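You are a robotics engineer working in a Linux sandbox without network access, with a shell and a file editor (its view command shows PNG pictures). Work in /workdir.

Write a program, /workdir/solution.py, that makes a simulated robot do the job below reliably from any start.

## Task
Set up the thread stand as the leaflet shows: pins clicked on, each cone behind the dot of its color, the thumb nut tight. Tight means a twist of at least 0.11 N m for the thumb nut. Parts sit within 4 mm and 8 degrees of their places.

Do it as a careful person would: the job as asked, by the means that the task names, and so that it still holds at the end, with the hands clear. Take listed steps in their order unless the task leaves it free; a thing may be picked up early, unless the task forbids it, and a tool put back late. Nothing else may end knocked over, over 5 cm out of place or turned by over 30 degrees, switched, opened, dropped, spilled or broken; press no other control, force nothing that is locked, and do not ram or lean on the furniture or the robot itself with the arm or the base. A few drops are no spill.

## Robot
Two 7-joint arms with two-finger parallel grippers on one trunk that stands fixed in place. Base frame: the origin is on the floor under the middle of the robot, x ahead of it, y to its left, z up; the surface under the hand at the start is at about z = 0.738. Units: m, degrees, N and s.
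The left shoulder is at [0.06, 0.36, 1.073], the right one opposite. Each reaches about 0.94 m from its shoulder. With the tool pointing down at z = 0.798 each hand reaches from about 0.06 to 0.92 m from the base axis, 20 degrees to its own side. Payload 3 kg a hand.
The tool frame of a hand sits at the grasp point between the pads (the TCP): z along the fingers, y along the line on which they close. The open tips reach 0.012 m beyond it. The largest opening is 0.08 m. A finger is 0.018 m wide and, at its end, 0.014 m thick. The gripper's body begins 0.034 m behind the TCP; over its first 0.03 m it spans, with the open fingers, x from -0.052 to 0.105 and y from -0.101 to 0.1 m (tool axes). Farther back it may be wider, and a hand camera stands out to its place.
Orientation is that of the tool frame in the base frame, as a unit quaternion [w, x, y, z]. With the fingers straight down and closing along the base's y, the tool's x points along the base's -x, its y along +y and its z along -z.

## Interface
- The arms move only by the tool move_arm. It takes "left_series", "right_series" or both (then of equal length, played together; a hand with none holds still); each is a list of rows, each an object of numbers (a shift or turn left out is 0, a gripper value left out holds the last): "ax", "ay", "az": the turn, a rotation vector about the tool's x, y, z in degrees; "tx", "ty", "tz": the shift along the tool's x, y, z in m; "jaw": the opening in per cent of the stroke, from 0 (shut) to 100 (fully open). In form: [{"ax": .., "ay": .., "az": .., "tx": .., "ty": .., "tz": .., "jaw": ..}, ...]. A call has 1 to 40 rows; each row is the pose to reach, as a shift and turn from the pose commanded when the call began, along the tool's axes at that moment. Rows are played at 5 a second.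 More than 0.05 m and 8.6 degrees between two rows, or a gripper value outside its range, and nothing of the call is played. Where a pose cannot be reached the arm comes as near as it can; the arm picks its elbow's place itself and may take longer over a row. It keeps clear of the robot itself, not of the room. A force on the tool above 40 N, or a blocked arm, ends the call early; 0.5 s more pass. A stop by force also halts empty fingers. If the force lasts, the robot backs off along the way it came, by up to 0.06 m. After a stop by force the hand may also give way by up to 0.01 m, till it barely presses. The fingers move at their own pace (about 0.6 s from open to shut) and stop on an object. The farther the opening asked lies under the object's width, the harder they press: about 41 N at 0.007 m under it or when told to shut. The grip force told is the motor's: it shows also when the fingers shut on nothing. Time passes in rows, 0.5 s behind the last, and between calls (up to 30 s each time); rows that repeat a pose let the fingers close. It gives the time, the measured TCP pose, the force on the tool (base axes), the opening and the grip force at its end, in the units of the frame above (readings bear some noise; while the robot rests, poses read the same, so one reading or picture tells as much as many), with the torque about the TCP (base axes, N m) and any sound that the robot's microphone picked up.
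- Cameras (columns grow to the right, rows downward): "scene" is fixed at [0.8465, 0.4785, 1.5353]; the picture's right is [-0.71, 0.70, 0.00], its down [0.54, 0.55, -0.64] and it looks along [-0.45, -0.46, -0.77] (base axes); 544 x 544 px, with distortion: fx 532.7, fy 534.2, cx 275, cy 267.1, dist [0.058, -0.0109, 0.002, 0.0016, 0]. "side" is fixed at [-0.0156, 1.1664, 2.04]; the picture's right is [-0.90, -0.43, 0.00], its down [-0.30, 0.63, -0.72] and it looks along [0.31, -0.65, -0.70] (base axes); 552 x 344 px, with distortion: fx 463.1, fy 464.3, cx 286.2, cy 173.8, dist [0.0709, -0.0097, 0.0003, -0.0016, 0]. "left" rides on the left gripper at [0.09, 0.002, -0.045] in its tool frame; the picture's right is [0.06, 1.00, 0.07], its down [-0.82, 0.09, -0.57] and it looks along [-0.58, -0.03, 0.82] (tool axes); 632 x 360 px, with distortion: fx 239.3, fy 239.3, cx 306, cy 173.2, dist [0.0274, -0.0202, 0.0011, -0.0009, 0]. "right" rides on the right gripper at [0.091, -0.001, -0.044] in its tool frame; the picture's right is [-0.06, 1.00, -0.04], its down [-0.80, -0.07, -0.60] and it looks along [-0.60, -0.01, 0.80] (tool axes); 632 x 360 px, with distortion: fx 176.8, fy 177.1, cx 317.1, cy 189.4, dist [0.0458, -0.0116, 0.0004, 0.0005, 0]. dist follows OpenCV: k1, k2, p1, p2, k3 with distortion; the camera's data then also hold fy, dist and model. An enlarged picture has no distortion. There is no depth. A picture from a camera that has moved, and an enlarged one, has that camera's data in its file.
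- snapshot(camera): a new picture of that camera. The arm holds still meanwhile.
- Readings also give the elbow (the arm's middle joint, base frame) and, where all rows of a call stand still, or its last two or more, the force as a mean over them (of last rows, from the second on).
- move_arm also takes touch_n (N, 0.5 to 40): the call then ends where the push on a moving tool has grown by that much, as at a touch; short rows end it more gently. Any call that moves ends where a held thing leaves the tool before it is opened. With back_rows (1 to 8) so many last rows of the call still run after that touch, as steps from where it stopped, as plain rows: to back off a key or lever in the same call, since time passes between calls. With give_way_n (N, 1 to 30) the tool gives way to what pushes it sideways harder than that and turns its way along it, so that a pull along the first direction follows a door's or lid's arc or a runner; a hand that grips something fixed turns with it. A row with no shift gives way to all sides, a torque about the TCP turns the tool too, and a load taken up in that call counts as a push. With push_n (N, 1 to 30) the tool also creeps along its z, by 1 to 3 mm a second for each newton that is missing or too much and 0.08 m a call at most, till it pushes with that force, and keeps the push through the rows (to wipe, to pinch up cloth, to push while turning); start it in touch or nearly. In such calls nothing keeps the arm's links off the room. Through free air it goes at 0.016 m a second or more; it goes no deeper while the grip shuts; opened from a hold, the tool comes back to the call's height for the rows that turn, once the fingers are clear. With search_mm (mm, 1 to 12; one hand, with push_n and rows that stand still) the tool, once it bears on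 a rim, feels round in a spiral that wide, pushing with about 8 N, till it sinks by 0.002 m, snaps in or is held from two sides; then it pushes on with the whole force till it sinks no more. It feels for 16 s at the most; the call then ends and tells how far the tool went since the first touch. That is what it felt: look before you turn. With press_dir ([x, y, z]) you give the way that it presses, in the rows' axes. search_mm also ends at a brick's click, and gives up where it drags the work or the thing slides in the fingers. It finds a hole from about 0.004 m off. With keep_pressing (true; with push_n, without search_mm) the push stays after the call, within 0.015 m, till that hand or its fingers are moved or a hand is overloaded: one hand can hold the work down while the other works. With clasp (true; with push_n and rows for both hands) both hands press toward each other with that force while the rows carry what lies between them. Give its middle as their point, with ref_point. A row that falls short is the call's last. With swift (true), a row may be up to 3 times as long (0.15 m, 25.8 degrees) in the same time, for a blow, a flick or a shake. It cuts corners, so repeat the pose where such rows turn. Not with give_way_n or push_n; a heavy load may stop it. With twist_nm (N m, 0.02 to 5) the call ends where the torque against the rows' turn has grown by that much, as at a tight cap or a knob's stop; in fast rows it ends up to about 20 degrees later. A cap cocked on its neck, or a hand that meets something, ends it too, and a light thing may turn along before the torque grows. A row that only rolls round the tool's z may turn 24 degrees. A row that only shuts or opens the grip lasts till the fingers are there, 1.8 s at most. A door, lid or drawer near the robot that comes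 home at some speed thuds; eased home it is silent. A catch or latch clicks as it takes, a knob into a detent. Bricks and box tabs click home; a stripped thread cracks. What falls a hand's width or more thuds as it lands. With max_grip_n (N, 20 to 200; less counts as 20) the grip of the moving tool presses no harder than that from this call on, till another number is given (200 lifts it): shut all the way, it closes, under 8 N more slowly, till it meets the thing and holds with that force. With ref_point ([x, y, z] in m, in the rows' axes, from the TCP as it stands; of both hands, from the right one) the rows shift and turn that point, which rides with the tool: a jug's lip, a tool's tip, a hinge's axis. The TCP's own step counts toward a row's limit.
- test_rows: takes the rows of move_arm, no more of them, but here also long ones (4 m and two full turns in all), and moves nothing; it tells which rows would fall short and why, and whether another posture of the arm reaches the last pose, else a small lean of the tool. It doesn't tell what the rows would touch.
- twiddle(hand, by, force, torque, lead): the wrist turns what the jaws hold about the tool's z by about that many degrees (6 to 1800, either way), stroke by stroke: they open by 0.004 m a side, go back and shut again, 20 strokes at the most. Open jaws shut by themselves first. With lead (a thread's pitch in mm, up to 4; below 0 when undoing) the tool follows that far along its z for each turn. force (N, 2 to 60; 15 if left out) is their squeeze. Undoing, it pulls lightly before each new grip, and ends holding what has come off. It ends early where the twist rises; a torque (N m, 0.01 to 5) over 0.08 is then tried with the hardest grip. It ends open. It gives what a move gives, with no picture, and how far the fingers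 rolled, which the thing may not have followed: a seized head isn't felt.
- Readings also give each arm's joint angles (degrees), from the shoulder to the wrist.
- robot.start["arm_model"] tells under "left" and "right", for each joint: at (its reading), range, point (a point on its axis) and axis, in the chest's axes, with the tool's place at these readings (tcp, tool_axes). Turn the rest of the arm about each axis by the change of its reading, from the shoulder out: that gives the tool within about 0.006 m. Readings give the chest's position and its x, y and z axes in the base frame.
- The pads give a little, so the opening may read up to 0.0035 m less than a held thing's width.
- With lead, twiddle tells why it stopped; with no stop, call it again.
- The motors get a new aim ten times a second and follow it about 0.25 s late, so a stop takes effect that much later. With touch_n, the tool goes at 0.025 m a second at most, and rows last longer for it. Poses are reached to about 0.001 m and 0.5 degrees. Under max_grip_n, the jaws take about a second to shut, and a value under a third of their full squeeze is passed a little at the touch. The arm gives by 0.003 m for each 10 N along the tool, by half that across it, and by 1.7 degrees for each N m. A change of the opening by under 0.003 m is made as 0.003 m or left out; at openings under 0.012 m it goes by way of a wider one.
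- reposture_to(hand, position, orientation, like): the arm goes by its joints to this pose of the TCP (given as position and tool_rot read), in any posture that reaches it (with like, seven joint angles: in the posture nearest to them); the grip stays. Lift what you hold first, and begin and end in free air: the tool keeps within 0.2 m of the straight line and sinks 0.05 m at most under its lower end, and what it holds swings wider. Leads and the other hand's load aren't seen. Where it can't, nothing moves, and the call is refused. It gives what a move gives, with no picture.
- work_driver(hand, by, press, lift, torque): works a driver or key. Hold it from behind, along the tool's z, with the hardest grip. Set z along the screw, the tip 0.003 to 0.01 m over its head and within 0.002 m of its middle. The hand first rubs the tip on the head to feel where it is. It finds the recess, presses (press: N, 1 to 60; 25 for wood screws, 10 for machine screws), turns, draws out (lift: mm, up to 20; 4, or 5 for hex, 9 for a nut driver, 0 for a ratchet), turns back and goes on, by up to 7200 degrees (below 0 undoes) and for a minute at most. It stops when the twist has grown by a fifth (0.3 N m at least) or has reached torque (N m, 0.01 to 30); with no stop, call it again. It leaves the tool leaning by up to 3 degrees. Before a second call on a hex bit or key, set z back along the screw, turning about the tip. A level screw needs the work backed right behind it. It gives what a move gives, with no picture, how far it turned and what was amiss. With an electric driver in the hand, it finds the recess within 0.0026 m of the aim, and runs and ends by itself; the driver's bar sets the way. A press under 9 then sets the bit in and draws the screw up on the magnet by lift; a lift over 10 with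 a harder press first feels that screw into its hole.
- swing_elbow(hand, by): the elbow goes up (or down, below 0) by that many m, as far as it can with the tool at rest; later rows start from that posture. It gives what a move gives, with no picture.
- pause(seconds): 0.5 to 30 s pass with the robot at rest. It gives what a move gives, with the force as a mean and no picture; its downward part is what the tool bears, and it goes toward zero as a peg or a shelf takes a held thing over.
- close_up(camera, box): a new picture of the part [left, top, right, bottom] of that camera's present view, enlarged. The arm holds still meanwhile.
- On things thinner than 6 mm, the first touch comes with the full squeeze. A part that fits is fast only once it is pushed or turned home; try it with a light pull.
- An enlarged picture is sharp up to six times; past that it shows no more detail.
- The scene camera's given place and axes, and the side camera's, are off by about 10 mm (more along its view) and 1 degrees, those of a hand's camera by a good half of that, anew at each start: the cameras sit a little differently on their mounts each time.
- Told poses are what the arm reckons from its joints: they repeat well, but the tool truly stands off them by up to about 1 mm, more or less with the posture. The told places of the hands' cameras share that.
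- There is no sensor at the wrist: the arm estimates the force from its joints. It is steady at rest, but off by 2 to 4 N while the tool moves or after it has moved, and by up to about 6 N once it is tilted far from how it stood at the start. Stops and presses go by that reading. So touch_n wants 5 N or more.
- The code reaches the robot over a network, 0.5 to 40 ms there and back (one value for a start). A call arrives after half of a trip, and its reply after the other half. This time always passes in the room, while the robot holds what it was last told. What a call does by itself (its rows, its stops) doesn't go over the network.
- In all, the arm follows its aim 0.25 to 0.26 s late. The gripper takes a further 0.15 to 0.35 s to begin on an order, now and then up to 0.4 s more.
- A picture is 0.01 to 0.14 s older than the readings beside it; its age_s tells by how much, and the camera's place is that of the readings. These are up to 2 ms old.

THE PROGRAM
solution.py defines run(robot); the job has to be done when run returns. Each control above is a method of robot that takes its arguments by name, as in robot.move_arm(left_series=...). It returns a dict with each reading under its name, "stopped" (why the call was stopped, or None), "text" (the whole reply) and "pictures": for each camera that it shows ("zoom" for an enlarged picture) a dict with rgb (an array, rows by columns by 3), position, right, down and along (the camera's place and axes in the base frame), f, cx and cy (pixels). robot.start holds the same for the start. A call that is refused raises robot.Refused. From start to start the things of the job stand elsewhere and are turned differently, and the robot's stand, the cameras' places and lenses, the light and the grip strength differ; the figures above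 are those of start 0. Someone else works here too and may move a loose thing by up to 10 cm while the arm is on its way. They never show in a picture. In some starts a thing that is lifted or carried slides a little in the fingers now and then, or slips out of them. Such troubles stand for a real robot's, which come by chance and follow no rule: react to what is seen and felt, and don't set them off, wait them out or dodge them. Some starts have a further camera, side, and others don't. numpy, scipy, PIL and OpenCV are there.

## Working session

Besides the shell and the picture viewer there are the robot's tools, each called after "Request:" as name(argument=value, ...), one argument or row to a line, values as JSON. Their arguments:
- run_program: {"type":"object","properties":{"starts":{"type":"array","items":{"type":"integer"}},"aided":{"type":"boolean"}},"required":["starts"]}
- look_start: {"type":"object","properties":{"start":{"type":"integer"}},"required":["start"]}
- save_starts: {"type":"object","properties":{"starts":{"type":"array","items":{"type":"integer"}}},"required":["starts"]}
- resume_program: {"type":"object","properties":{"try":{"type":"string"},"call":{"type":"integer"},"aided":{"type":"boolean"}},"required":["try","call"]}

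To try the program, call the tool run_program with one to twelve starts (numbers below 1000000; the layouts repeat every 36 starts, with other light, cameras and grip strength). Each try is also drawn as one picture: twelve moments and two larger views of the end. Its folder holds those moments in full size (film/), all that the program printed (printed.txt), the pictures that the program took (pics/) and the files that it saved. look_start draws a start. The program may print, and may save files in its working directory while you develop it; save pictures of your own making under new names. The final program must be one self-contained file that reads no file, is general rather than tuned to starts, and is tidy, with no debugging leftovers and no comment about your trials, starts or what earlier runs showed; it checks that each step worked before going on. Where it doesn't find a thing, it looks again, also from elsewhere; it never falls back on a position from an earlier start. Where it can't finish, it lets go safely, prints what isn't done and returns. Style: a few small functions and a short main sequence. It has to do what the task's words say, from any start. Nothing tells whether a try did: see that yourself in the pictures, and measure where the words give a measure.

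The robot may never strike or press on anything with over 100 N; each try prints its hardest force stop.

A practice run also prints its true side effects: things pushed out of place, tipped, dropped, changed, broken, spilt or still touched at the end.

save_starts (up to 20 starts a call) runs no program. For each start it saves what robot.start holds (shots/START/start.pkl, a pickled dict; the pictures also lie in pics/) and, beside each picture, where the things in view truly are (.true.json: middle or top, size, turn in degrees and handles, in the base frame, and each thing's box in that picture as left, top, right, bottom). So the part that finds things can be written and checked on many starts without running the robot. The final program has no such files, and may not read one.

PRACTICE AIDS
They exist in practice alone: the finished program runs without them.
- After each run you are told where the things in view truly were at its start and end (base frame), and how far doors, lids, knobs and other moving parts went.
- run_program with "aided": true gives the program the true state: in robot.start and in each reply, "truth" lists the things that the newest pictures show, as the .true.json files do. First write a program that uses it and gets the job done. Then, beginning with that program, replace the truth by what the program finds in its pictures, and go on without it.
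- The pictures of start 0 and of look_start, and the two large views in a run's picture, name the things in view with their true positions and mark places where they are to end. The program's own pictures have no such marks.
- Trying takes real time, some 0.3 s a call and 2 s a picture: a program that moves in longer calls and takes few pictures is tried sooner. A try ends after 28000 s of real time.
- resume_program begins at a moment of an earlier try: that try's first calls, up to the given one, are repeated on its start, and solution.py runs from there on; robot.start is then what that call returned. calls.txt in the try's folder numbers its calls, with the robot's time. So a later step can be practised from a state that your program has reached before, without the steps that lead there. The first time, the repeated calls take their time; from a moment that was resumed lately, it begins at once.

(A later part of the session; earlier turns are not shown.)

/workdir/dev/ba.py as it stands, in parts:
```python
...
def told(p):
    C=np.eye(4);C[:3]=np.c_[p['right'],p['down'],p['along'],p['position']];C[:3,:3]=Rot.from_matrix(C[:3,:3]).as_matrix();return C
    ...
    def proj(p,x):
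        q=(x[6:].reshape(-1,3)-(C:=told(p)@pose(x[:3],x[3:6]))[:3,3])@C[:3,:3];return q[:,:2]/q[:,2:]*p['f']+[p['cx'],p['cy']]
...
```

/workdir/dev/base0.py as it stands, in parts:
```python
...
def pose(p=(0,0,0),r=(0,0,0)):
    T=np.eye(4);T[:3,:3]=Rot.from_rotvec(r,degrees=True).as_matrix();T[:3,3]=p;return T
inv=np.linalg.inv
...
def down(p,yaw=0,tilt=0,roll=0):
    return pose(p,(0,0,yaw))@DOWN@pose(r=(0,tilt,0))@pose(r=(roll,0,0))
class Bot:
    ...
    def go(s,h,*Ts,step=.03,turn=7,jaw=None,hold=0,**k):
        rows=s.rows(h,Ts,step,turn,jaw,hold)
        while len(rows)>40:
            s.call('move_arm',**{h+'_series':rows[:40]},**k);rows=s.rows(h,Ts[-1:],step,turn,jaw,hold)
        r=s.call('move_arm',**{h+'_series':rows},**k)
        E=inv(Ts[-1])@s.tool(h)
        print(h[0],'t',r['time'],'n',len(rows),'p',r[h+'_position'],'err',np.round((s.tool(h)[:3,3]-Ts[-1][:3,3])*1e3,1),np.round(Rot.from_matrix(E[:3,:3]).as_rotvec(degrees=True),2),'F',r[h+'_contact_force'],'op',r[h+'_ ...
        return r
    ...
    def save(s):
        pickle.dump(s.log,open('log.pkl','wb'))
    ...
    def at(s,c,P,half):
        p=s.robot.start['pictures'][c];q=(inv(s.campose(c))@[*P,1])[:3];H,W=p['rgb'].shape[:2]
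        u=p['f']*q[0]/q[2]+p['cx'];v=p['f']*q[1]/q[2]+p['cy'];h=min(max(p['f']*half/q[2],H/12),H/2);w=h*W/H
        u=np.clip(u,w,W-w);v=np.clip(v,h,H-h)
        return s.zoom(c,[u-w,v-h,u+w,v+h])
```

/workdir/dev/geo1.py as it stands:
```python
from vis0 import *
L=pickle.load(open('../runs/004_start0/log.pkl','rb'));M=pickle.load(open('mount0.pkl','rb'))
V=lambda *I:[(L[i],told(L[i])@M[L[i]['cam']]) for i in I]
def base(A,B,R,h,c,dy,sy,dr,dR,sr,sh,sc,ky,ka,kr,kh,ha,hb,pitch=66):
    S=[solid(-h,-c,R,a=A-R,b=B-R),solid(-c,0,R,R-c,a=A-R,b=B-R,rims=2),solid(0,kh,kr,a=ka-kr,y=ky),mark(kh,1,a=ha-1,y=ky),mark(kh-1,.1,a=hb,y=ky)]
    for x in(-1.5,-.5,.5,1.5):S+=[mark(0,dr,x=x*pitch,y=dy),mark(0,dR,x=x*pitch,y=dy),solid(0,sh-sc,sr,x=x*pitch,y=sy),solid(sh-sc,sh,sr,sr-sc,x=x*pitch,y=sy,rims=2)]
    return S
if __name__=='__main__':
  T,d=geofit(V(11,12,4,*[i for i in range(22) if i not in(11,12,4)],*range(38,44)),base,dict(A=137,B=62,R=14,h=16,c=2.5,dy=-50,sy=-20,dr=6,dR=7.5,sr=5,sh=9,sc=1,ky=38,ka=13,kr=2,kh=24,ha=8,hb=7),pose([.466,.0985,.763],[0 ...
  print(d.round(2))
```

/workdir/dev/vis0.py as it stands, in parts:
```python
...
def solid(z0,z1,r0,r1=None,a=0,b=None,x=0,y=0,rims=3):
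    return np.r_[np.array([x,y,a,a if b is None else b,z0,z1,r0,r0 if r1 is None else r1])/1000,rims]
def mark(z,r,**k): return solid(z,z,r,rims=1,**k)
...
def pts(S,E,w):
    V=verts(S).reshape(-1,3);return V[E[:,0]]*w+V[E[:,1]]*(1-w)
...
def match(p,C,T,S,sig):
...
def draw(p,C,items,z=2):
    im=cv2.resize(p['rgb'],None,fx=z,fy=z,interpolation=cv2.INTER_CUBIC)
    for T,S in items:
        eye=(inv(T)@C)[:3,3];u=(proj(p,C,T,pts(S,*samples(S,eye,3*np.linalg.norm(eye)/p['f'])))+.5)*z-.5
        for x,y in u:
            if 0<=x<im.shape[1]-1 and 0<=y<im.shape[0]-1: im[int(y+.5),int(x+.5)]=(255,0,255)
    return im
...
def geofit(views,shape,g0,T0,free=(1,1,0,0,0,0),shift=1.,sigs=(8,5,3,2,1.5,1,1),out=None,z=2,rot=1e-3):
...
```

View /workdir/pics/m1.png

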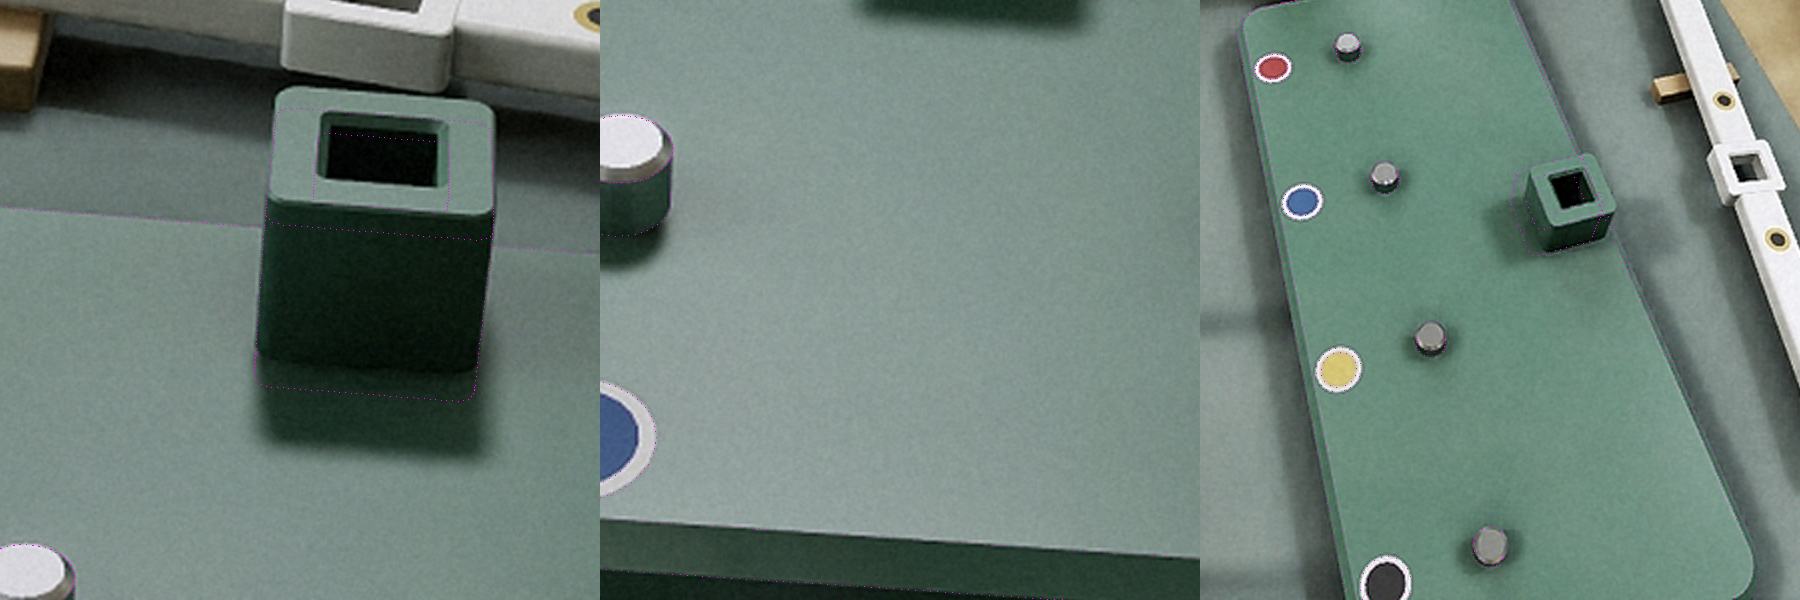

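```bash
cd /workdir/dev; sed -i 's/im\[int(y+.5),int(x+.5)\]=(255,0,255)/cv2.circle(im,(int(x*16),int(y*16)),10,(255,0,255),-1,cv2.LINE_AA,4)/; s/samples(S,eye,3\*np.linalg.norm(eye)\/p\[.f.\])))+.5/samples(S,eye,5*np.linalg.norm(eye)\/p["f"])))+.5/' vis0.py; cat > geo2.py <<'E'
from geo1 import *
import sys
def pin(R,h,r,H,c): return [solid(0,h,R),solid(h,H-c,r),solid(H-c,H,r,r-c,rims=2)]
def holder(R,h,r0,r1,H,q): return [solid(0,h,R),solid(h,H,r0,r1),mark(H,q)]
def cone(R,h,r0,r1,h1,rt,H,q): return [solid(0,h,R,rims=1),solid(h,h1,r0,r1),solid(h1,H,rt),mark(H,q)]
def nut(R,H,c): return [solid(0,H-c,R),solid(H-c,H,R,R-c,rims=2)]
def bar(A,B,z0,z1,k,q,e1,e2,r0,r1,H=10): return [solid(z0,z1,1.5,a=A-1.5,b=B-1.5),solid(0,H,2,a=k-2),mark(H,.5,a=q-.5)]+[mark(z1,r,x=x) for r in(r0,r1) for x in(e1,-e1,e2,-e2)]
def lower(k,H,q,q2,w,wh,zb): return [solid(zb,H,2,a=k-2),mark(H,1,a=q-1),mark(H-1,.1,a=q2),solid(0,wh,1.5,a=w-1.5)]
def upper(k,h1,t,h2,r,H,w,wh,zb): return [solid(zb,h1,1.5,a=k-1.5),solid(h1,h2,1,a=t-1),solid(h2,H-1,r),solid(H-1,H,r,r-1,rims=2),solid(0,wh,1.5,a=w-1.5)]
z0=.7467
if __name__=='__main__':
  T,d=geofit(V(11,12,4,*[i for i in range(22) if i not in(11,12,4)]),base,dict(A=137,B=62,R=14,h=16,c=3,dy=-50,sy=-18,dr=6,dR=7.5,sr=5,sh=8,sc=1.2,ky=42,ka=13,kr=2,kh=24,ha=7.5,hb=6.3),pose([.4664,.0984,.7629],[0,0,-89.05]),free=(1,1,1,1,1,1),out='../pics/g0.png',rot=.1)
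  geofit(V(24,29),pin,dict(R=13,h=13,r=4,H=80,c=1.3),pose([.338,.106,z0]),out='../pics/g1.png',shift=.4)
  geofit(V(22,27),cone,dict(R=22,h=3,r0=23.5,r1=16,h1=68,rt=10,H=77,q=7),pose([.432,.271,z0]),out='../pics/g2.png',shift=.4)
  geofit(V(25,30,26,31),bar,dict(A=115,B=7,z0=1,z1=9,k=11.5,q=7,e1=33,e2=99,r0=3,r1=5),pose([.591,.101,z0+.008],[0,0,82]),free=(1,1,1,0,0,1),out='../pics/g3.png',shift=.4)
  z0=.746
  geofit(V(44,50),holder,dict(R=18.5,h=3,r0=12.5,r1=9.5,H=38,q=4.5),pose([.456,-.172,z0]),out='../pics/g4.png',shift=.4)
  geofit(V(45,51,44),nut,dict(R=14,H=16,c=1),pose([.506,-.131,z0]),out='../pics/g5.png',shift=.4,sigs=(20,15,8,5,3,2,1,1))
  geofit(V(46,49,52,55),lower,dict(k=10,H=111,q=7.5,q2=6.3,w=17,wh=20,zb=21),pose([.596,-.137,z0],[0,0,-88.5]),free=(1,1,0,0,0,1),out='../pics/g6.png',shift=.4)
  geofit(V(47,48,53,54),upper,dict(k=8.5,h1=106,t=6,h2=115,r=3,H=127,w=17,wh=20,zb=21),pose([.597,-.217,z0],[0,0,-88.5]),free=(1,1,0,0,0,1),out='../pics/g7.png',shift=.4)
  I=[cv2.imread(f'../pics/g{i}.png') for i in range(8)]
  cv2.imwrite('../pics/m1.png',np.vstack([np.hstack([I[i][:,:600] for i in r]) for r in([1,2,3],[4,5,6])]+[np.hstack([I[6][:,600:1200],I[7][:,:1200]])]))
E
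python3 geo2.py
```

```text
{'A': 136.94, 'B': 61.86, 'R': 14.02, 'h': 16.05, 'c': 3.0, 'dy': -49.91, 'sy': -17.97, 'dr': 5.88, 'dR': 7.47, 'sr': 5.02, 'sh': 7.79, 'sc': 1.02, 'ky': 43.9, 'ka': 12.91, 'kr': 3.0, 'kh': 21.73, 'ha': 7.52, 'hb': 6.3} 
 pos [466.43  98.2  762.46] [-8.905e+01  7.000e-02  9.000e-02] res 0.169 17246
{'R': 12.66, 'h': 12.4, 'r': 3.96, 'H': 78.86, 'c': 1.48} 
 pos [338.33 106.56 746.7 ] [-0. -0.  0.] res 0.324 587
{'R': 21.06, 'h': 3.91, 'r0': 23.87, 'r1': 17.4, 'h1': 65.72, 'rt': 10.68, 'H': 74.72, 'q': 7.51} 
 pos [432.32 271.31 746.7 ] [-0. -0.  0.] res 0.317 879
{'A': 113.8, 'B': 7.78, 'z0': 1.61, 'z1': 10.2, 'k': 11.95, 'q': 7.34, 'e1': 32.81, 'e2': 98.53, 'r0': 2.92, 'r1': 4.89} 
 pos [591.33 101.83 752.52] [81.96 -0.    0.  ] res 0.33 2692
{'R': 19.25, 'h': -0.0, 'r0': 13.48, 'r1': 10.41, 'H': 34.31, 'q': 4.55} 
 pos [ 454.32 -169.31  746.  ] [-0.  0.  0.] res 0.165 1113
{'R': 14.27, 'H': 14.19, 'c': 0.46} 
 pos [ 507.66 -133.34  746.  ] [0. 0. 0.] res 0.753 249
{'k': 9.99, 'H': 110.51, 'q': 7.48, 'q2': 6.3, 'w': 18.02, 'wh': 20.14, 'zb': 20.97} 
 pos [ 593.15 -136.22  746.  ] [-88.72   0.    -0.  ] res 0.291 1321
{'k': 8.57, 'h1': 105.0, 't': 6.11, 'h2': 114.36, 'r': 2.86, 'H': 127.26, 'w': 18.05, 'wh': 20.09, 'zb': 21.17} 
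 pos [ 595.07 -216.55  746.  ] [-89.25   0.    -0.  ] res 0.257 1051
```

View /workdir/pics/m1.png

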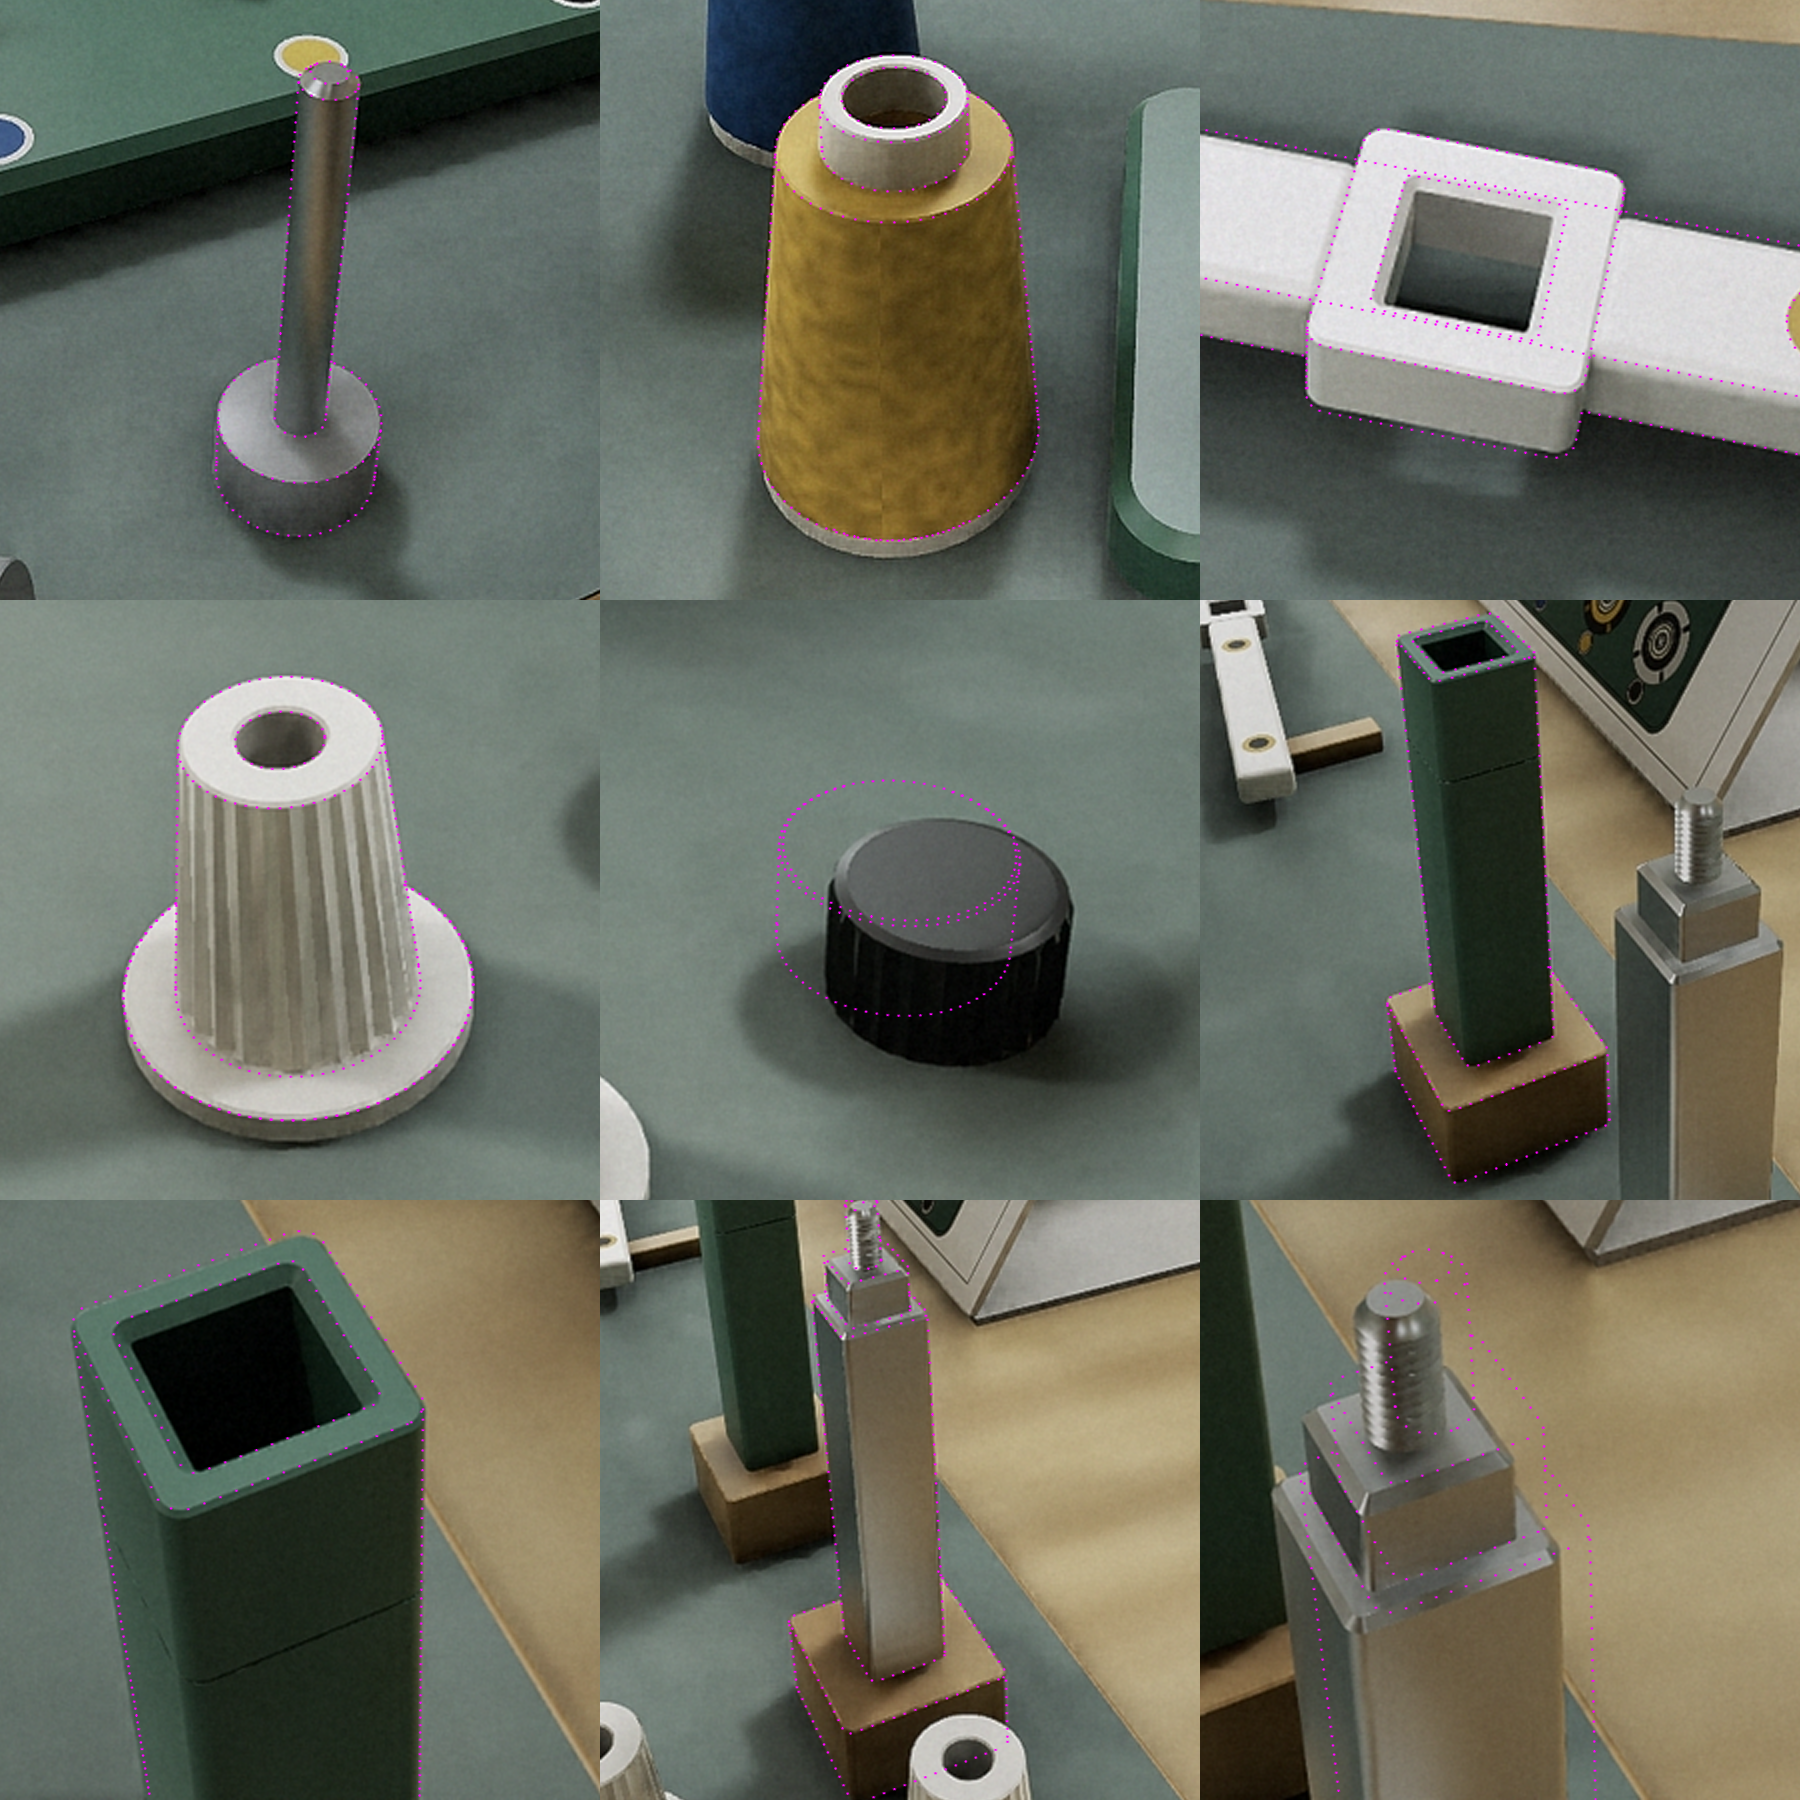

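```bash
cd /workdir; cat > dev/e2.py <<'E'
def run(robot):
    b=Bot(robot)
    B=[t for t in robot.start['truth'] if 'base' in t['name']][0] if isinstance(robot.start['truth'],list) else None
    print(robot.start['truth'][:2])
    P=np.array(B['centre']);rng=np.random.default_rng(0)
    for h,o,sg in(('left','right',1),('right','left',-1)):
        b.go(o,down([.35,-.5*sg,1.1]))
        a0=np.degrees(np.arctan2(P[1]-.36*sg,P[0]-.06))
        for yaw in list(np.linspace(-40,150,10))+list(np.linspace(150,-40,10)):
            d=rng.uniform(.22,.36);off=rng.uniform(-.06,.06,3)*[1,1,0]
            T=pose(P+off)@pose(r=(0,0,a0))@pose(r=(rng.uniform(-20,20),rng.uniform(-25,10),0))@down([0,0,0],-sg*(yaw-20))@pose((-.09+d*np.sin(.45),0,.045-d*np.cos(.45)))
            T[2,3]=max(T[2,3],.95)
            b.go(h,T,hold=1,step=.045,turn=8.3);b.at(h,P,.14)
    b.go('right',down([.35,-.5,1.1]))
    b.at('scene',P,.17);b.at('side',P,.17)
    b.log.append(dict(base=B,start={k:v for k,v in robot.start.items() if k!='pictures'}))
    b.save()
E
cat dev/base0.py dev/e2.py > solution.py
```

```text
(no output)
```

Request:
run_program(
  starts=[0,14],
  aided=true,
)

```text
start 0: the program ran to its end; ended at 79 s after 85 calls; force stops 0; side effects: none; picture: runs/005_start0/film.png
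truly, at the start (base frame, m): thread stand base middle [0.466, 0.098, 0.765], turned -89.0 degrees; cone holder middle [0.59, -0.263, 0.764], turned -81.0 degrees; red thread cone middle [0.381, 0.372, 0.783], turned -141.0 degrees; cone holder middle [0.383, -0.242, 0.764], turned 102.0 degrees; blue thread cone middle [0.527, 0.306, 0.783], turned 96.0 degrees; cone holder middle [0.454, -0.17, 0.764], turned 141.0 degrees; yellow thread cone middle [0.432, 0.271, 0.783], turned 132.0 degrees; cone holder middle [0.528, -0.231, 0.764], turned 2.0 degrees; black thread cone middle [0.457, 0.379, 0.783], turned -83.0 degrees; lower mast middle [0.594, -0.136, 0.801], turned -89.0 degrees; upper mast middle [0.595, -0.216, 0.809], turned -89.0 degrees; thread guide bar middle [0.591, 0.101, 0.758], turned 82.0 degrees; spool pin middle [0.337, 0.193, 0.754], turned 57.0 degrees; spool pin middle [0.338, 0.106, 0.785], turned 150.0 degrees; spool pin middle [0.338, 0.023, 0.785], turned 128.0 degrees; spool pin middle [0.365, -0.045, 0.785], turned 74.0 degrees
truly, at the end (base frame, m): thread stand base middle [0.466, 0.098, 0.765], turned -89.0 degrees; cone holder middle [0.59, -0.263, 0.764], turned -81.0 degrees; red thread cone middle [0.381, 0.372, 0.783], turned -141.0 degrees; cone holder middle [0.383, -0.242, 0.764], turned 102.0 degrees; blue thread cone middle [0.527, 0.306, 0.783], turned 96.0 degrees; cone holder middle [0.454, -0.17, 0.764], turned 141.0 degrees; yellow thread cone middle [0.432, 0.271, 0.783], turned 132.0 degrees; cone holder middle [0.528, -0.231, 0.764], turned 2.0 degrees; black thread cone middle [0.457, 0.379, 0.783], turned -83.0 degrees; lower mast middle [0.594, -0.136, 0.801], turned -89.0 degrees; upper mast middle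 [0.595, -0.216, 0.809], turned -89.0 degrees; thread guide bar middle [0.591, 0.101, 0.758], turned 82.0 degrees; spool pin middle [0.337, 0.193, 0.754], turned 57.0 degrees; spool pin middle [0.338, 0.106, 0.785], turned 150.0 degrees; spool pin middle [0.338, 0.023, 0.785], turned 128.0 degrees; spool pin middle [0.365, -0.045, 0.785], turned 74.0 degrees
p [0.3754, 0.1391, 0.9506] err [ 3.9 -0.4  0.6] [ 0.31 -0.16  0.14] F [-0.5, 2.1, 0.8] op 0.0801 0.2  2.3s
r t 44.3 n 5 p [0.3687, 0.0129, 1.0252] err [-0.2 -0.3 -0.8] [-0.26 -0.29 -0.11] F [-0.5, 0.6, 0.3] op 0.0801 0.0  0.9s
r t 45.8 n 4 p [0.4591, -0.0036, 1.0141] err [ 0.  -0.7 -0.4] [-0.06 -0.04  0.07] F [1.1, 1.1, 0.3] op 0.0801 0.1  0.9s
r t 47.4 n 5 p [0.3978, -0.053, 0.9924] err [-0.5  0.2  0.1] [-0.25 -0.13 -0.01] F [-0.1, 0.2, -0.4] op 0.0801 0.0  0.9s
r t 49.1 n 6 p [0.5076, 0.0332, 0.9702] err [ 0.8  0.2 -1. ] [-0.11  0.3   0.15] F [-0.3, 0.2, 0.7] op 0.0801 0.0  1.0s
r t 50.4 n 4 p [0.43, 0.056, 0.9502] err [-1.3 -0.5  0.2] [ 0.31  0.07 -0.13] F [1.0, 1.5, -0.3] op 0.0801 0.0  0.8s
r t 51.8 n 4 p [0.4011, 0.0644, 1.0329] err [1.1 0.1 0.4] [-0.09 -0.31  0.13] F [-0.3, 1.9, -0.2] op 0.0801 0.2  0.7s
r t 53.5 n 5 p [0.5363, 0.1441, 0.9812] err [ 0.5 -0.2 -0.7] [-0.22  0.17  0.11] F [0.0, 2.3, 0.3] op 0.0801 0.2  1.1s
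r t 55.0 n 5 p [0.4389, 0.0142, 1.0268] err [-0.4 -0.4  0.4] [ 0.31 -0.16 -0.24] F [-0.2, 1.4, 0.3] op 0.0801 0.1  1.0s
r t 56.8 n 6 p [0.6233, 0.07, 1.0027] err [ 0.8 -0.6 -0.6] [-0.31  0.01  0.22] F [-0.9, 3.0, 1.3] op 0.0801 0.1  1.0s
r t 58.6 n 6 p [0.4645, -0.0374, 1.0141] err [-0.9 -0.4 -0.8] [-0.06  0.36  0.13] F [-0.7, 1.4, 0.8] op 0.0801 0.1  1.0s
r t 60.7 n 5 p [0.4947, 0.106, 0.9692] err [0.3 0.7 0.1] [-0.07 -0.32  0.11] F [1.5, 1.4, -0.2] op 0.0801 0.1  1.2s
r t 62.2 n 4 p [0.3912, 0.1855, 0.9846] err [-0.8 -0.8  0.8] [ 0.41 -0.09 -0.1 ] F [-1.1, 3.0, -0.6] op 0.0801 0.0  0.8s
r t 64.1 n 7 p [0.4726, -0.0661, 1.0119] err [-0.2  0.2  1.4] [-0.06  0.2  -0.01] F [-0.1, 2.1, 0.3] op 0.0801 0.0  1.2s
r t 65.8 n 6 p [0.4839, 0.1159, 0.9913] err [ 0.1  0.1 -0.1] [-0.09  0.05 -0.13] F [1.5, 0.5, 0.6] op 0.0801 0.1  1.1s
r t 67.4 n 5 p [0.3888, 0.0373, 0.9492] err [ 0.2 -0.2 -0.8] [-0.21 -0.04  0.16] F [1.2, 1.3, -1.5] op 0.0801 0.0  0.9s
r t 69.3 n 7 p [0.4208, -0.0102, 0.9805] err [-0.4  0.5  1.1] [ 0.41 -0.05 -0.02] F [0.5, 1.0, 0.0] op 0.0801 0.0  1.1s
r t 70.9 n 4 p [0.3698, 0.0978, 0.9503] err [-0.4  0.2  0.3] [-0.17 -0.05 -0.  ] F [1.1, 0.0, -0.3] op 0.0801 0.1  0.9s
r t 72.4 n 5 p [0.4065, 0.1228, 1.0043] err [ 0.2 -0.2 -0.3] [ 0.32  0.32 -0.2 ] F [-1.4, 1.4, 0.0] op 0.0801 0.1  0.8s
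r t 73.8 n 4 p [0.4819, 0.0853, 0.9498] err [ 0.2 -0.1 -0.2] [-0.24  0.18  0.17] F [0.5, -0.2, -2.1] op 0.0801 0.0  0.7s
r t 78.6 n 21 p [0.351, -0.5001, 1.0995] err [ 1.  -0.1 -0.5] [-0.23 -0.23 -0.11] F [-0.1, 1.7, 0.4] op 0.0801 0.1  2.8s

start 14: the program ran to its end; ended at 82 s after 85 calls; force stops 0; side effects: none; picture: runs/005_start14/film.png
truly, at the start (base frame, m): thread stand base middle [0.558, 0.114, 0.773], turned -103.0 degrees; cone holder middle [0.502, -0.091, 0.772], turned 161.0 degrees; red thread cone middle [0.632, 0.285, 0.792], turned 115.0 degrees; cone holder middle [0.488, -0.25, 0.772], turned -162.0 degrees; blue thread cone middle [0.581, 0.405, 0.792], turned 177.0 degrees; cone holder middle [0.632, -0.093, 0.772], turned -123.0 degrees; yellow thread cone middle [0.523, 0.308, 0.792], turned -167.0 degrees; cone holder middle [0.556, -0.129, 0.772], turned 19.0 degrees; black thread cone middle [0.494, 0.366, 0.792], turned 77.0 degrees; lower mast middle [0.711, -0.122, 0.809], turned -98.0 degrees; upper mast middle [0.714, -0.202, 0.817], turned -95.0 degrees; thread guide bar middle [0.708, 0.098, 0.766], turned -88.0 degrees; spool pin middle [0.439, 0.263, 0.763], turned 38.0 degrees; spool pin middle [0.449, 0.162, 0.763], turned -89.0 degrees; spool pin middle [0.432, 0.098, 0.763], turned 108.0 degrees; spool pin middle [0.452, -0.055, 0.763], turned 37.0 degrees
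truly, at the end (base frame, m): thread stand base middle [0.558, 0.114, 0.773], turned -103.0 degrees; cone holder middle [0.502, -0.091, 0.772], turned 161.0 degrees; red thread cone middle [0.632, 0.285, 0.792], turned 115.0 degrees; cone holder middle [0.488, -0.25, 0.772], turned -162.0 degrees; blue thread cone middle [0.581, 0.405, 0.792], turned 177.0 degrees; cone holder middle [0.632, -0.093, 0.772], turned -123.0 degrees; yellow thread cone middle [0.523, 0.308, 0.792], turned -167.0 degrees; cone holder middle [0.556, -0.129, 0.772], turned 19.0 degrees; black thread cone middle [0.494, 0.366, 0.792], turned 77.0 degrees; lower mast middle [0.711, -0.122, 0.809], turned -98.0 degrees; upper mast middle [0.714, -0.202, 0.817], turned -95.0 degrees; thread guide bar middle [0.708, 0.098, 0.766], turned -88.0 degrees; spool pin middle [0.439, 0.263, 0.763], turned 38.0 degrees; spool pin middle [0.449, 0.162, 0.763], turned -89.0 degrees; spool pin middle [0.432, 0.098, 0.763], turned 108.0 degrees; spool pin middle [0.452, -0.055, 0.763], turned 37.0 degrees
t 43.9 n 17 p [0.4622, 0.1628, 0.9509] err [-0.4 -0.1 -0.1] [0.17 0.05 0.24] F [1.7, -1.7, 2.5] op 0.0799 0.0  2.5s
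r t 45.5 n 5 p [0.4584, 0.035, 1.0343] err [0.6 0.2 0.3] [-0.13 -0.22 -0.37] F [1.6, -1.1, -0.8] op 0.0799 0.0  0.9s
r t 47.0 n 4 p [0.5455, 0.0137, 1.0214] err [ 0.8 -0.8 -1.1] [-0.09  0.36  0.26] F [1.4, -0.6, 1.7] op 0.0799 0.2  0.9s
r t 48.6 n 5 p [0.4773, -0.0318, 1.0] err [ 0.1  0.5 -0.3] [ 0.34 -0.03 -0.14] F [0.9, 0.3, -0.7] op 0.0799 0.0  0.9s
r t 50.6 n 6 p [0.5978, 0.05, 0.9797] err [-0.1  0.3  0.5] [-0.01  0.01 -0.02] F [-0.1, -1.1, -0.4] op 0.0799 0.1  1.0s
r t 52.0 n 4 p [0.5234, 0.074, 0.9504] err [-0.7 -0.   0.4] [ 0.16 -0.15 -0.19] F [-0.1, -0.7, 1.8] op 0.0799 0.1  0.8s
r t 53.3 n 4 p [0.4863, 0.0824, 1.0405] err [ 0.8 -0.  -0. ] [-0.01  0.13 -0.05] F [1.4, 0.1, 0.0] op 0.0799 0.0  0.8s
r t 55.3 n 5 p [0.6284, 0.1589, 0.9893] err [-0.5 -0.3 -0.6] [-0.19 -0.47  0.19] F [-0.1, 0.0, 0.0] op 0.0799 0.1  1.1s
r t 57.2 n 5 p [0.5263, 0.0335, 1.0342] err [ 0.4  0.3 -0.2] [ 0.03  0.2  -0.3 ] F [2.9, 0.1, 1.5] op 0.0799 0.0  1.1s
r t 59.2 n 6 p [0.7048, 0.0748, 1.0114] err [-5.3 -1.9  0.1] [0.24 0.74 0.56] F [1.5, 0.3, 0.0] op 0.0799 0.1  1.2s
r t 61.4 n 6 p [0.5497, -0.024, 1.0235] err [ 0.2 -0.8  0.6] [ 0.08 -0.04  0.13] F [2.1, 0.7, 0.2] op 0.0799 0.0  1.2s
r t 63.1 n 5 p [0.5864, 0.1235, 0.9774] err [-0.1  0.5  0.3] [ 0.28 -0.03 -0.23] F [0.5, -1.8, 0.7] op 0.0799 0.0  1.0s
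r t 64.6 n 4 p [0.487, 0.2047, 0.9913] err [ 0.3  0.4 -0.5] [-0.22  0.45  0.19] F [1.2, -2.8, -0.2] op 0.0799 0.0  0.8s
r t 66.6 n 7 p [0.5538, -0.0498, 1.0169] err [ 1.1 -0.3 -1.6] [-0.12 -0.03  0.03] F [1.4, 1.2, 1.1] op 0.0799 0.1  1.1s
r t 68.5 n 6 p [0.5724, 0.1318, 1.0007] err [-0.2  0.3  1.3] [ 0.26 -0.24 -0.05] F [0.7, -2.7, -0.4] op 0.0799 0.0  1.0s
r t 70.1 n 5 p [0.4792, 0.0585, 0.9498] err [-1.  -0.5 -0.2] [-0.04  0.05  0.03] F [1.1, -0.2, 1.4] op 0.0799 0.1  0.8s
r t 72.1 n 7 p [0.5007, 0.0101, 0.9879] err [0.8 0.8 0.5] [ 0.11  0.01 -0.18] F [1.6, 0.2, 0.0] op 0.0799 0.1  1.1s
r t 73.5 n 4 p [0.4579, 0.1177, 0.9508] err [-0.7  0.2  0.8] [-0.03  0.42  0.07] F [1.8, 0.1, 0.7] op 0.0799 0.1  0.8s
r t 75.1 n 5 p [0.4982, 0.1414, 1.0124] err [-0.2 -0.8 -0.2] [-0.25 -0.13  0.11] F [0.0, 0.5, 0.7] op 0.0799 0.0  1.0s
r t 76.6 n 4 p [0.5757, 0.1012, 0.9498] err [ 0.   0.4 -0.2] [ 0.12  0.13 -0.03] F [-0.9, 0.9, 1.1] op 0.0799 0.0  0.9s
r t 81.6 n 22 p [0.3503, -0.5002, 1.0992] err [ 0.3 -0.2 -0.8] [-0.46  0.   -0.11] F [0.6, 1.2, 0.5] op 0.0799 0.1  2.6s
```

```bash
ls /workdir/runs
```

```text
002_start0
004_start0
005_start0
005_start14
```

```bash
cd /workdir/dev; cat > kin1.py <<'E'
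from geo1 import *
from ba import dots
S=np.array(base(A=137,B=62,R=14,h=16,c=3,dy=-50,sy=-18,dr=5.9,dR=7.5,sr=5,sh=8,sc=1.1,ky=44,ka=13,kr=3,kh=22,ha=7.5,hb=6.3))
def pnp(p,C,T,sigs):
    for sig in sigs:
        m=match(p,C,T,S,sig);P=pts(S,m[0],m[1])
        f=lambda x:((proj(p,C,T@pose(x[:3]/1e3,x[3:]),P)-m[2])*m[3]).sum(1)
        x=np.zeros(6);J=np.array([(f(x+e*1e-3)-f(x-e*1e-3))/2e-3 for e in np.eye(6)]).T
        for _ in range(6):
            r=f(x);w=1/(1+(r/(.5*sig))**2);x-=np.linalg.solve(J.T@(J*w[:,None])+np.diag([1,1,1,1,1,1])*(sig>3)*np.array([1,1,30,1e3,1e3,1e2]),J.T@(w*r))
        T=T@pose(x[:3]/1e3,x[3:])
    return inv(C)@T,np.median(abs(r))
out={}
for s in(0,14):
    L=pickle.load(open(f'../runs/005_start{s}/log.pkl','rb'));B=L[-1]['base'];T=pose(np.array(B['centre'])+[0,0,-.002],[0,0,B['yaw']])
    for h in('left','right'):
        M=np.eye(4);D=[];Ls=[p for p in L[:-1] if p['cam']==h]
        p=Ls[0];best=min((pnp(p,told(p),pose(d)@T,(10,8,5,3,2,1,1)) for d in np.random.default_rng(0).uniform(-.008,.008,(12,3))),key=lambda a:a[1])
        M=inv(told(p))@T@inv(best[0])
        for p in Ls:
            X,r=pnp(p,told(p)@M,T,(8,5,3,2,1,1,1))
            if r<.3:M=inv(told(p))@T@inv(X);D.append((told(p),X,p['read'][h+'_joint angles']))
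        out[s,h]=(D,T,L[-1]['start']);print(s,h,len(D))
pickle.dump(out,open('pnp.pkl','wb'))
E
python3 kin1.py; cat > kin2.py <<'E'
from base0 import *
from scipy.optimize import least_squares
np.set_printoptions(suppress=True,linewidth=150,precision=2)
out=pickle.load(open('pnp.pkl','rb'))
def fk(m,q):
    T=np.eye(4)
    for p,a,d in zip(m['point'],m['axis'],np.array(q)-m['at']):T=T@pose(p,np.array(a)*d)@pose(-np.array(p))
    E=pose(m['tcp']);E[:3,:3]=np.array(m['tool_axes']).T;return pose([0,0,1.073])@T@E
vec=lambda T:np.r_[T[:3,3]*1e3,Rot.from_matrix(T[:3,:3]).as_rotvec(degrees=True)]
P=lambda x:pose(x[:3]/1e3,x[3:6])
for (s,h),(D,T,st) in out.items():
    m=st['arm_model'][h]
    for wj in(1e4,2):
        def f(x,raw=False):
            R=np.array([vec(inv(T@P(x[6:]))@fk(m,q+x[12:])@inv(fk(m,q))@C@P(x)@X) for C,X,q in D])
            return R if raw else np.r_[(R*[1,1,1,2,2,4]).ravel(),x[12:]*wj]
        x=least_squares(f,np.zeros(19)).x;print(s,h,'mount',x[:6],'base',x[6:12],'dq',x[12:],'\n    rms',f(x,1).std(0))
E
python3 kin2.py
```

```text
0 left 19
0 right 20
14 left 19
14 right 15
0 left mount [ -1.16   2.79 -11.62  -0.    -0.36   0.27] base [-0.31  0.14  0.23 -0.08 -0.12  0.18] dq [-0.  0. -0.  0. -0. -0.  0.] 
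    rms [0.25 0.23 0.27 0.1  0.09 0.05]
0 left mount [ -1.08   2.74 -11.67  -0.01  -0.36   0.28] base [-0.61  0.14  0.12 -0.08 -0.08  0.17] dq [-0.    0.03 -0.01  0.   -0.02  0.01  0.  ] 
    rms [0.25 0.2  0.22 0.09 0.09 0.05]
0 right mount [ 0.68 -2.84 -6.49 -0.53  0.12  0.11] base [ 0.14 -0.64 -0.43 -0.01 -0.08  0.21] dq [-0.  0.  0. -0.  0. -0. -0.] 
    rms [0.2  0.27 0.22 0.1  0.07 0.05]
0 right mount [ 0.52 -2.8  -6.46 -0.51  0.16  0.06] base [-0.71 -0.73  0.03 -0.01 -0.01  0.25] dq [-0.   -0.    0.04 -0.05  0.08 -0.01 -0.  ] 
    rms [0.16 0.19 0.21 0.1  0.07 0.05]
14 left mount [-2.74 -1.51 -4.63 -0.5   0.   -1.09] base [ 0.57  0.33  0.58 -0.06 -0.03  0.27] dq [ 0.  0.  0. -0.  0.  0.  0.] 
    rms [0.12 0.16 0.21 0.09 0.07 0.03]
14 left mount [-2.71 -1.55 -4.61 -0.5  -0.01 -1.07] base [ 0.87  0.04  0.31 -0.09 -0.04  0.24] dq [-0.    0.01  0.03  0.02  0.04 -0.01  0.  ] 
    rms [0.09 0.15 0.21 0.08 0.07 0.03]
14 right mount [-1.4   4.07  4.64 -0.28 -0.11 -0.33] base [0.84 0.48 0.18 0.01 0.01 0.18] dq [-0.  0. -0. -0. -0. -0.  0.] 
    rms [0.23 0.18 0.11 0.08 0.04 0.03]
14 right mount [-1.38  4.11  4.6  -0.28 -0.12 -0.31] base [0.82 0.67 0.25 0.02 0.01 0.16] dq [ 0.    0.02 -0.   -0.02 -0.02  0.    0.  ] 
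    rms [0.19 0.18 0.12 0.08 0.04 0.04]
```

```bash
cd /workdir/dev; python3 -c "
from base0 import *
P=lambda x:pose(np.array(x[:3])/1e3,x[3:6])
pickle.dump({'left':P([-1.1,2.76,-11.65,0,-.36,.275]),'right':P([.6,-2.82,-6.47,-.52,.14,.08])},open('mount0.pkl','wb'))
"; cat > geo3.py <<'E'
from geo2 import *
def bar(A,B,z0,z1,k,q,e1,e2,r0,r1,H): return [solid(z0,z1,1.5,a=(A-k)/2-1,b=B-1.5,x=s*(A+k-1)/2) for s in(1,-1)]+[solid(0,H,2,a=k-2),mark(H-.8,.1,a=q)]+[mark(z1,r,x=x) for r in(r0,r1) for x in(e1,-e1,e2,-e2)]
z0=.745
T,d=geofit(V(11,12,4,*[i for i in range(22) if i not in(11,12,4)]),base,dict(A=137,B=62,R=14,h=16,c=3,dy=-50,sy=-18,dr=6,dR=7.5,sr=5,sh=8,sc=1.2,ky=44,ka=13,kr=3,kh=22,ha=7.5,hb=6.3),pose([.4664,.0984,.7629],[0,0,-88.8]),free=(1,1,1,1,1,1),out='../pics/g0.png',rot=.05,shift=.4);print(d.round(2)[:9])
geofit(V(24,29),pin,dict(R=13,h=14,r=4,H=80,c=1.3),pose([.338,.106,z0]),out='../pics/g1.png',shift=.2)
geofit(V(23,28),pin,dict(R=13,h=14,r=4,H=80,c=1.3),pose([.337,.193,.754],[0,0,57])@pose(r=(0,98,0))@pose([0,0,-.04]),free=(1,1,1,1,1,0),shift=.2)
geofit(V(22,27),cone,dict(R=23,h=3,r0=23.5,r1=17,h1=68,rt=10.5,H=77,q=7.5),pose([.432,.271,z0]),out='../pics/g2.png',shift=.2)
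geofit(V(25,30,26,31),bar,dict(A=115,B=7.5,z0=1,z1=9,k=11.5,q=6.5,e1=33,e2=99,r0=3,r1=5,H=10),pose([.591,.101,z0+.008],[0,0,82]),free=(1,1,1,0,0,1),out='../pics/g3.png',shift=.2)
geofit(V(44,50),holder,dict(R=18.5,h=4,r0=13,r1=10,H=38,q=4.5),pose([.454,-.170,z0]),out='../pics/g4.png',shift=.2,free=(1,1,1,0,0,0))
geofit(V(45,51,44),nut,dict(R=15,H=16,c=1),pose([.514,-.140,z0]),out='../pics/g5.png',shift=.2,sigs=(15,8,5,3,2,1,1))
geofit(V(46,49,52,55),lower,dict(k=10,H=111,q=7.5,q2=6.3,w=18,wh=20,zb=21),pose([.594,-.136,z0],[0,0,-88.5]),free=(1,1,1,0,0,1),out='../pics/g6.png',shift=.2)
geofit(V(47,48,53,54),upper,dict(k=8.5,h1=105,t=6,h2=114,r=3,H=126,w=18,wh=20,zb=21),pose([.595,-.216,z0],[0,0,-88.5]),free=(1,1,1,0,0,1),out='../pics/g7.png',shift=.2)
I=[cv2.imread(f'../pics/g{i}.png') for i in range(8)]
cv2.imwrite('../pics/m1.png',cv2.resize(np.vstack([np.hstack([I[i][:,:600] for i in r]) for r in([2,3,4],)]+[np.hstack([I[5][:,:600],I[7][:,:1200]])]),None,fx=.75,fy=.75,interpolation=cv2.INTER_AREA))
E
python3 geo3.py
```

```text
{'A': 136.95, 'B': 61.9, 'R': 14.02, 'h': 15.13, 'c': 3.0, 'dy': -49.94, 'sy': -18.0, 'dr': 5.88, 'dR': 7.47, 'sr': 5.02, 'sh': 7.85, 'sc': 1.02, 'ky': 43.96, 'ka': 12.98, 'kr': 3.11, 'kh': 21.61, 'ha': 7.54, 'hb': 6.3} 
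 pos [466.18  98.44 763.9 ] [-8.883e+01 -9.000e-02  3.000e-02] res 0.173 17269
[[-0.27 -0.26  0.28 -0.05 -0.03 -0.  ]
 [-0.35  0.37  0.38  0.03 -0.01 -0.01]
 [-0.03  0.26 -0.2  -0.04  0.01  0.01]
 [ 0.25  0.09 -0.17 -0.03  0.01  0.01]
 [-0.09  0.1  -0.09 -0.01  0.01 -0.03]
 [-0.15  0.    0.02  0.03 -0.02 -0.01]
 [-0.3  -0.03  0.12  0.01  0.01 -0.  ]
 [-0.22  0.2   0.19  0.02  0.01  0.02]
 [ 0.01  0.11  0.24 -0.01 -0.03  0.01]]
{'R': 12.74, 'h': 13.39, 'r': 4.0, 'H': 80.59, 'c': 1.54} 
 pos [338.6 106.3 745. ] [-0. -0. -0.] res 0.137 590
{'R': 13.04, 'h': 12.81, 'r': 3.95, 'H': 78.67, 'c': -0.04} 
 pos [315.92 159.62 758.68] [-123.02   82.67  179.51] res 0.182 556
{'R': 23.04, 'h': 1.87, 'r0': 24.38, 'r1': 17.53, 'h1': 67.87, 'rt': 10.8, 'H': 76.89, 'q': 7.59} 
 pos [432.29 271.61 745.  ] [-0. -0. -0.] res 0.205 899
{'A': 114.99, 'B': 8.05, 'z0': 1.05, 'z1': 8.22, 'k': 12.04, 'q': 6.5, 'e1': 33.54, 'e2': 99.76, 'r0': 3.9, 'r1': 4.5, 'H': 9.18} 
 pos [591.54 102.01 753.73] [82.28  0.   -0.  ] res 0.211 2385
{'R': 19.0, 'h': 3.16, 'r0': 13.3, 'r1': 10.27, 'H': 37.08, 'q': 4.49} 
 pos [ 453.41 -169.63  745.29] [ 0. -0. -0.] res 0.138 1015
{'R': 13.4, 'H': 16.6, 'c': 1.05} 
 pos [ 510.9  -143.11  745.  ] [-0. -0. -0.] res 0.348 831
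{'k': 9.98, 'H': 110.39, 'q': 7.47, 'q2': 6.3, 'w': 17.93, 'wh': 20.16, 'zb': 21.04} 
 pos [ 592.91 -135.77  745.57] [-89.37  -0.     0.  ] res 0.2 1443
{'k': 8.52, 'h1': 104.51, 't': 6.05, 'h2': 112.81, 'r': 2.97, 'H': 125.79, 'w': 17.95, 'wh': 20.17, 'zb': 21.23} 
 pos [ 593.92 -215.71  745.46] [-89.38  -0.    -0.  ] res 0.187 1347
```

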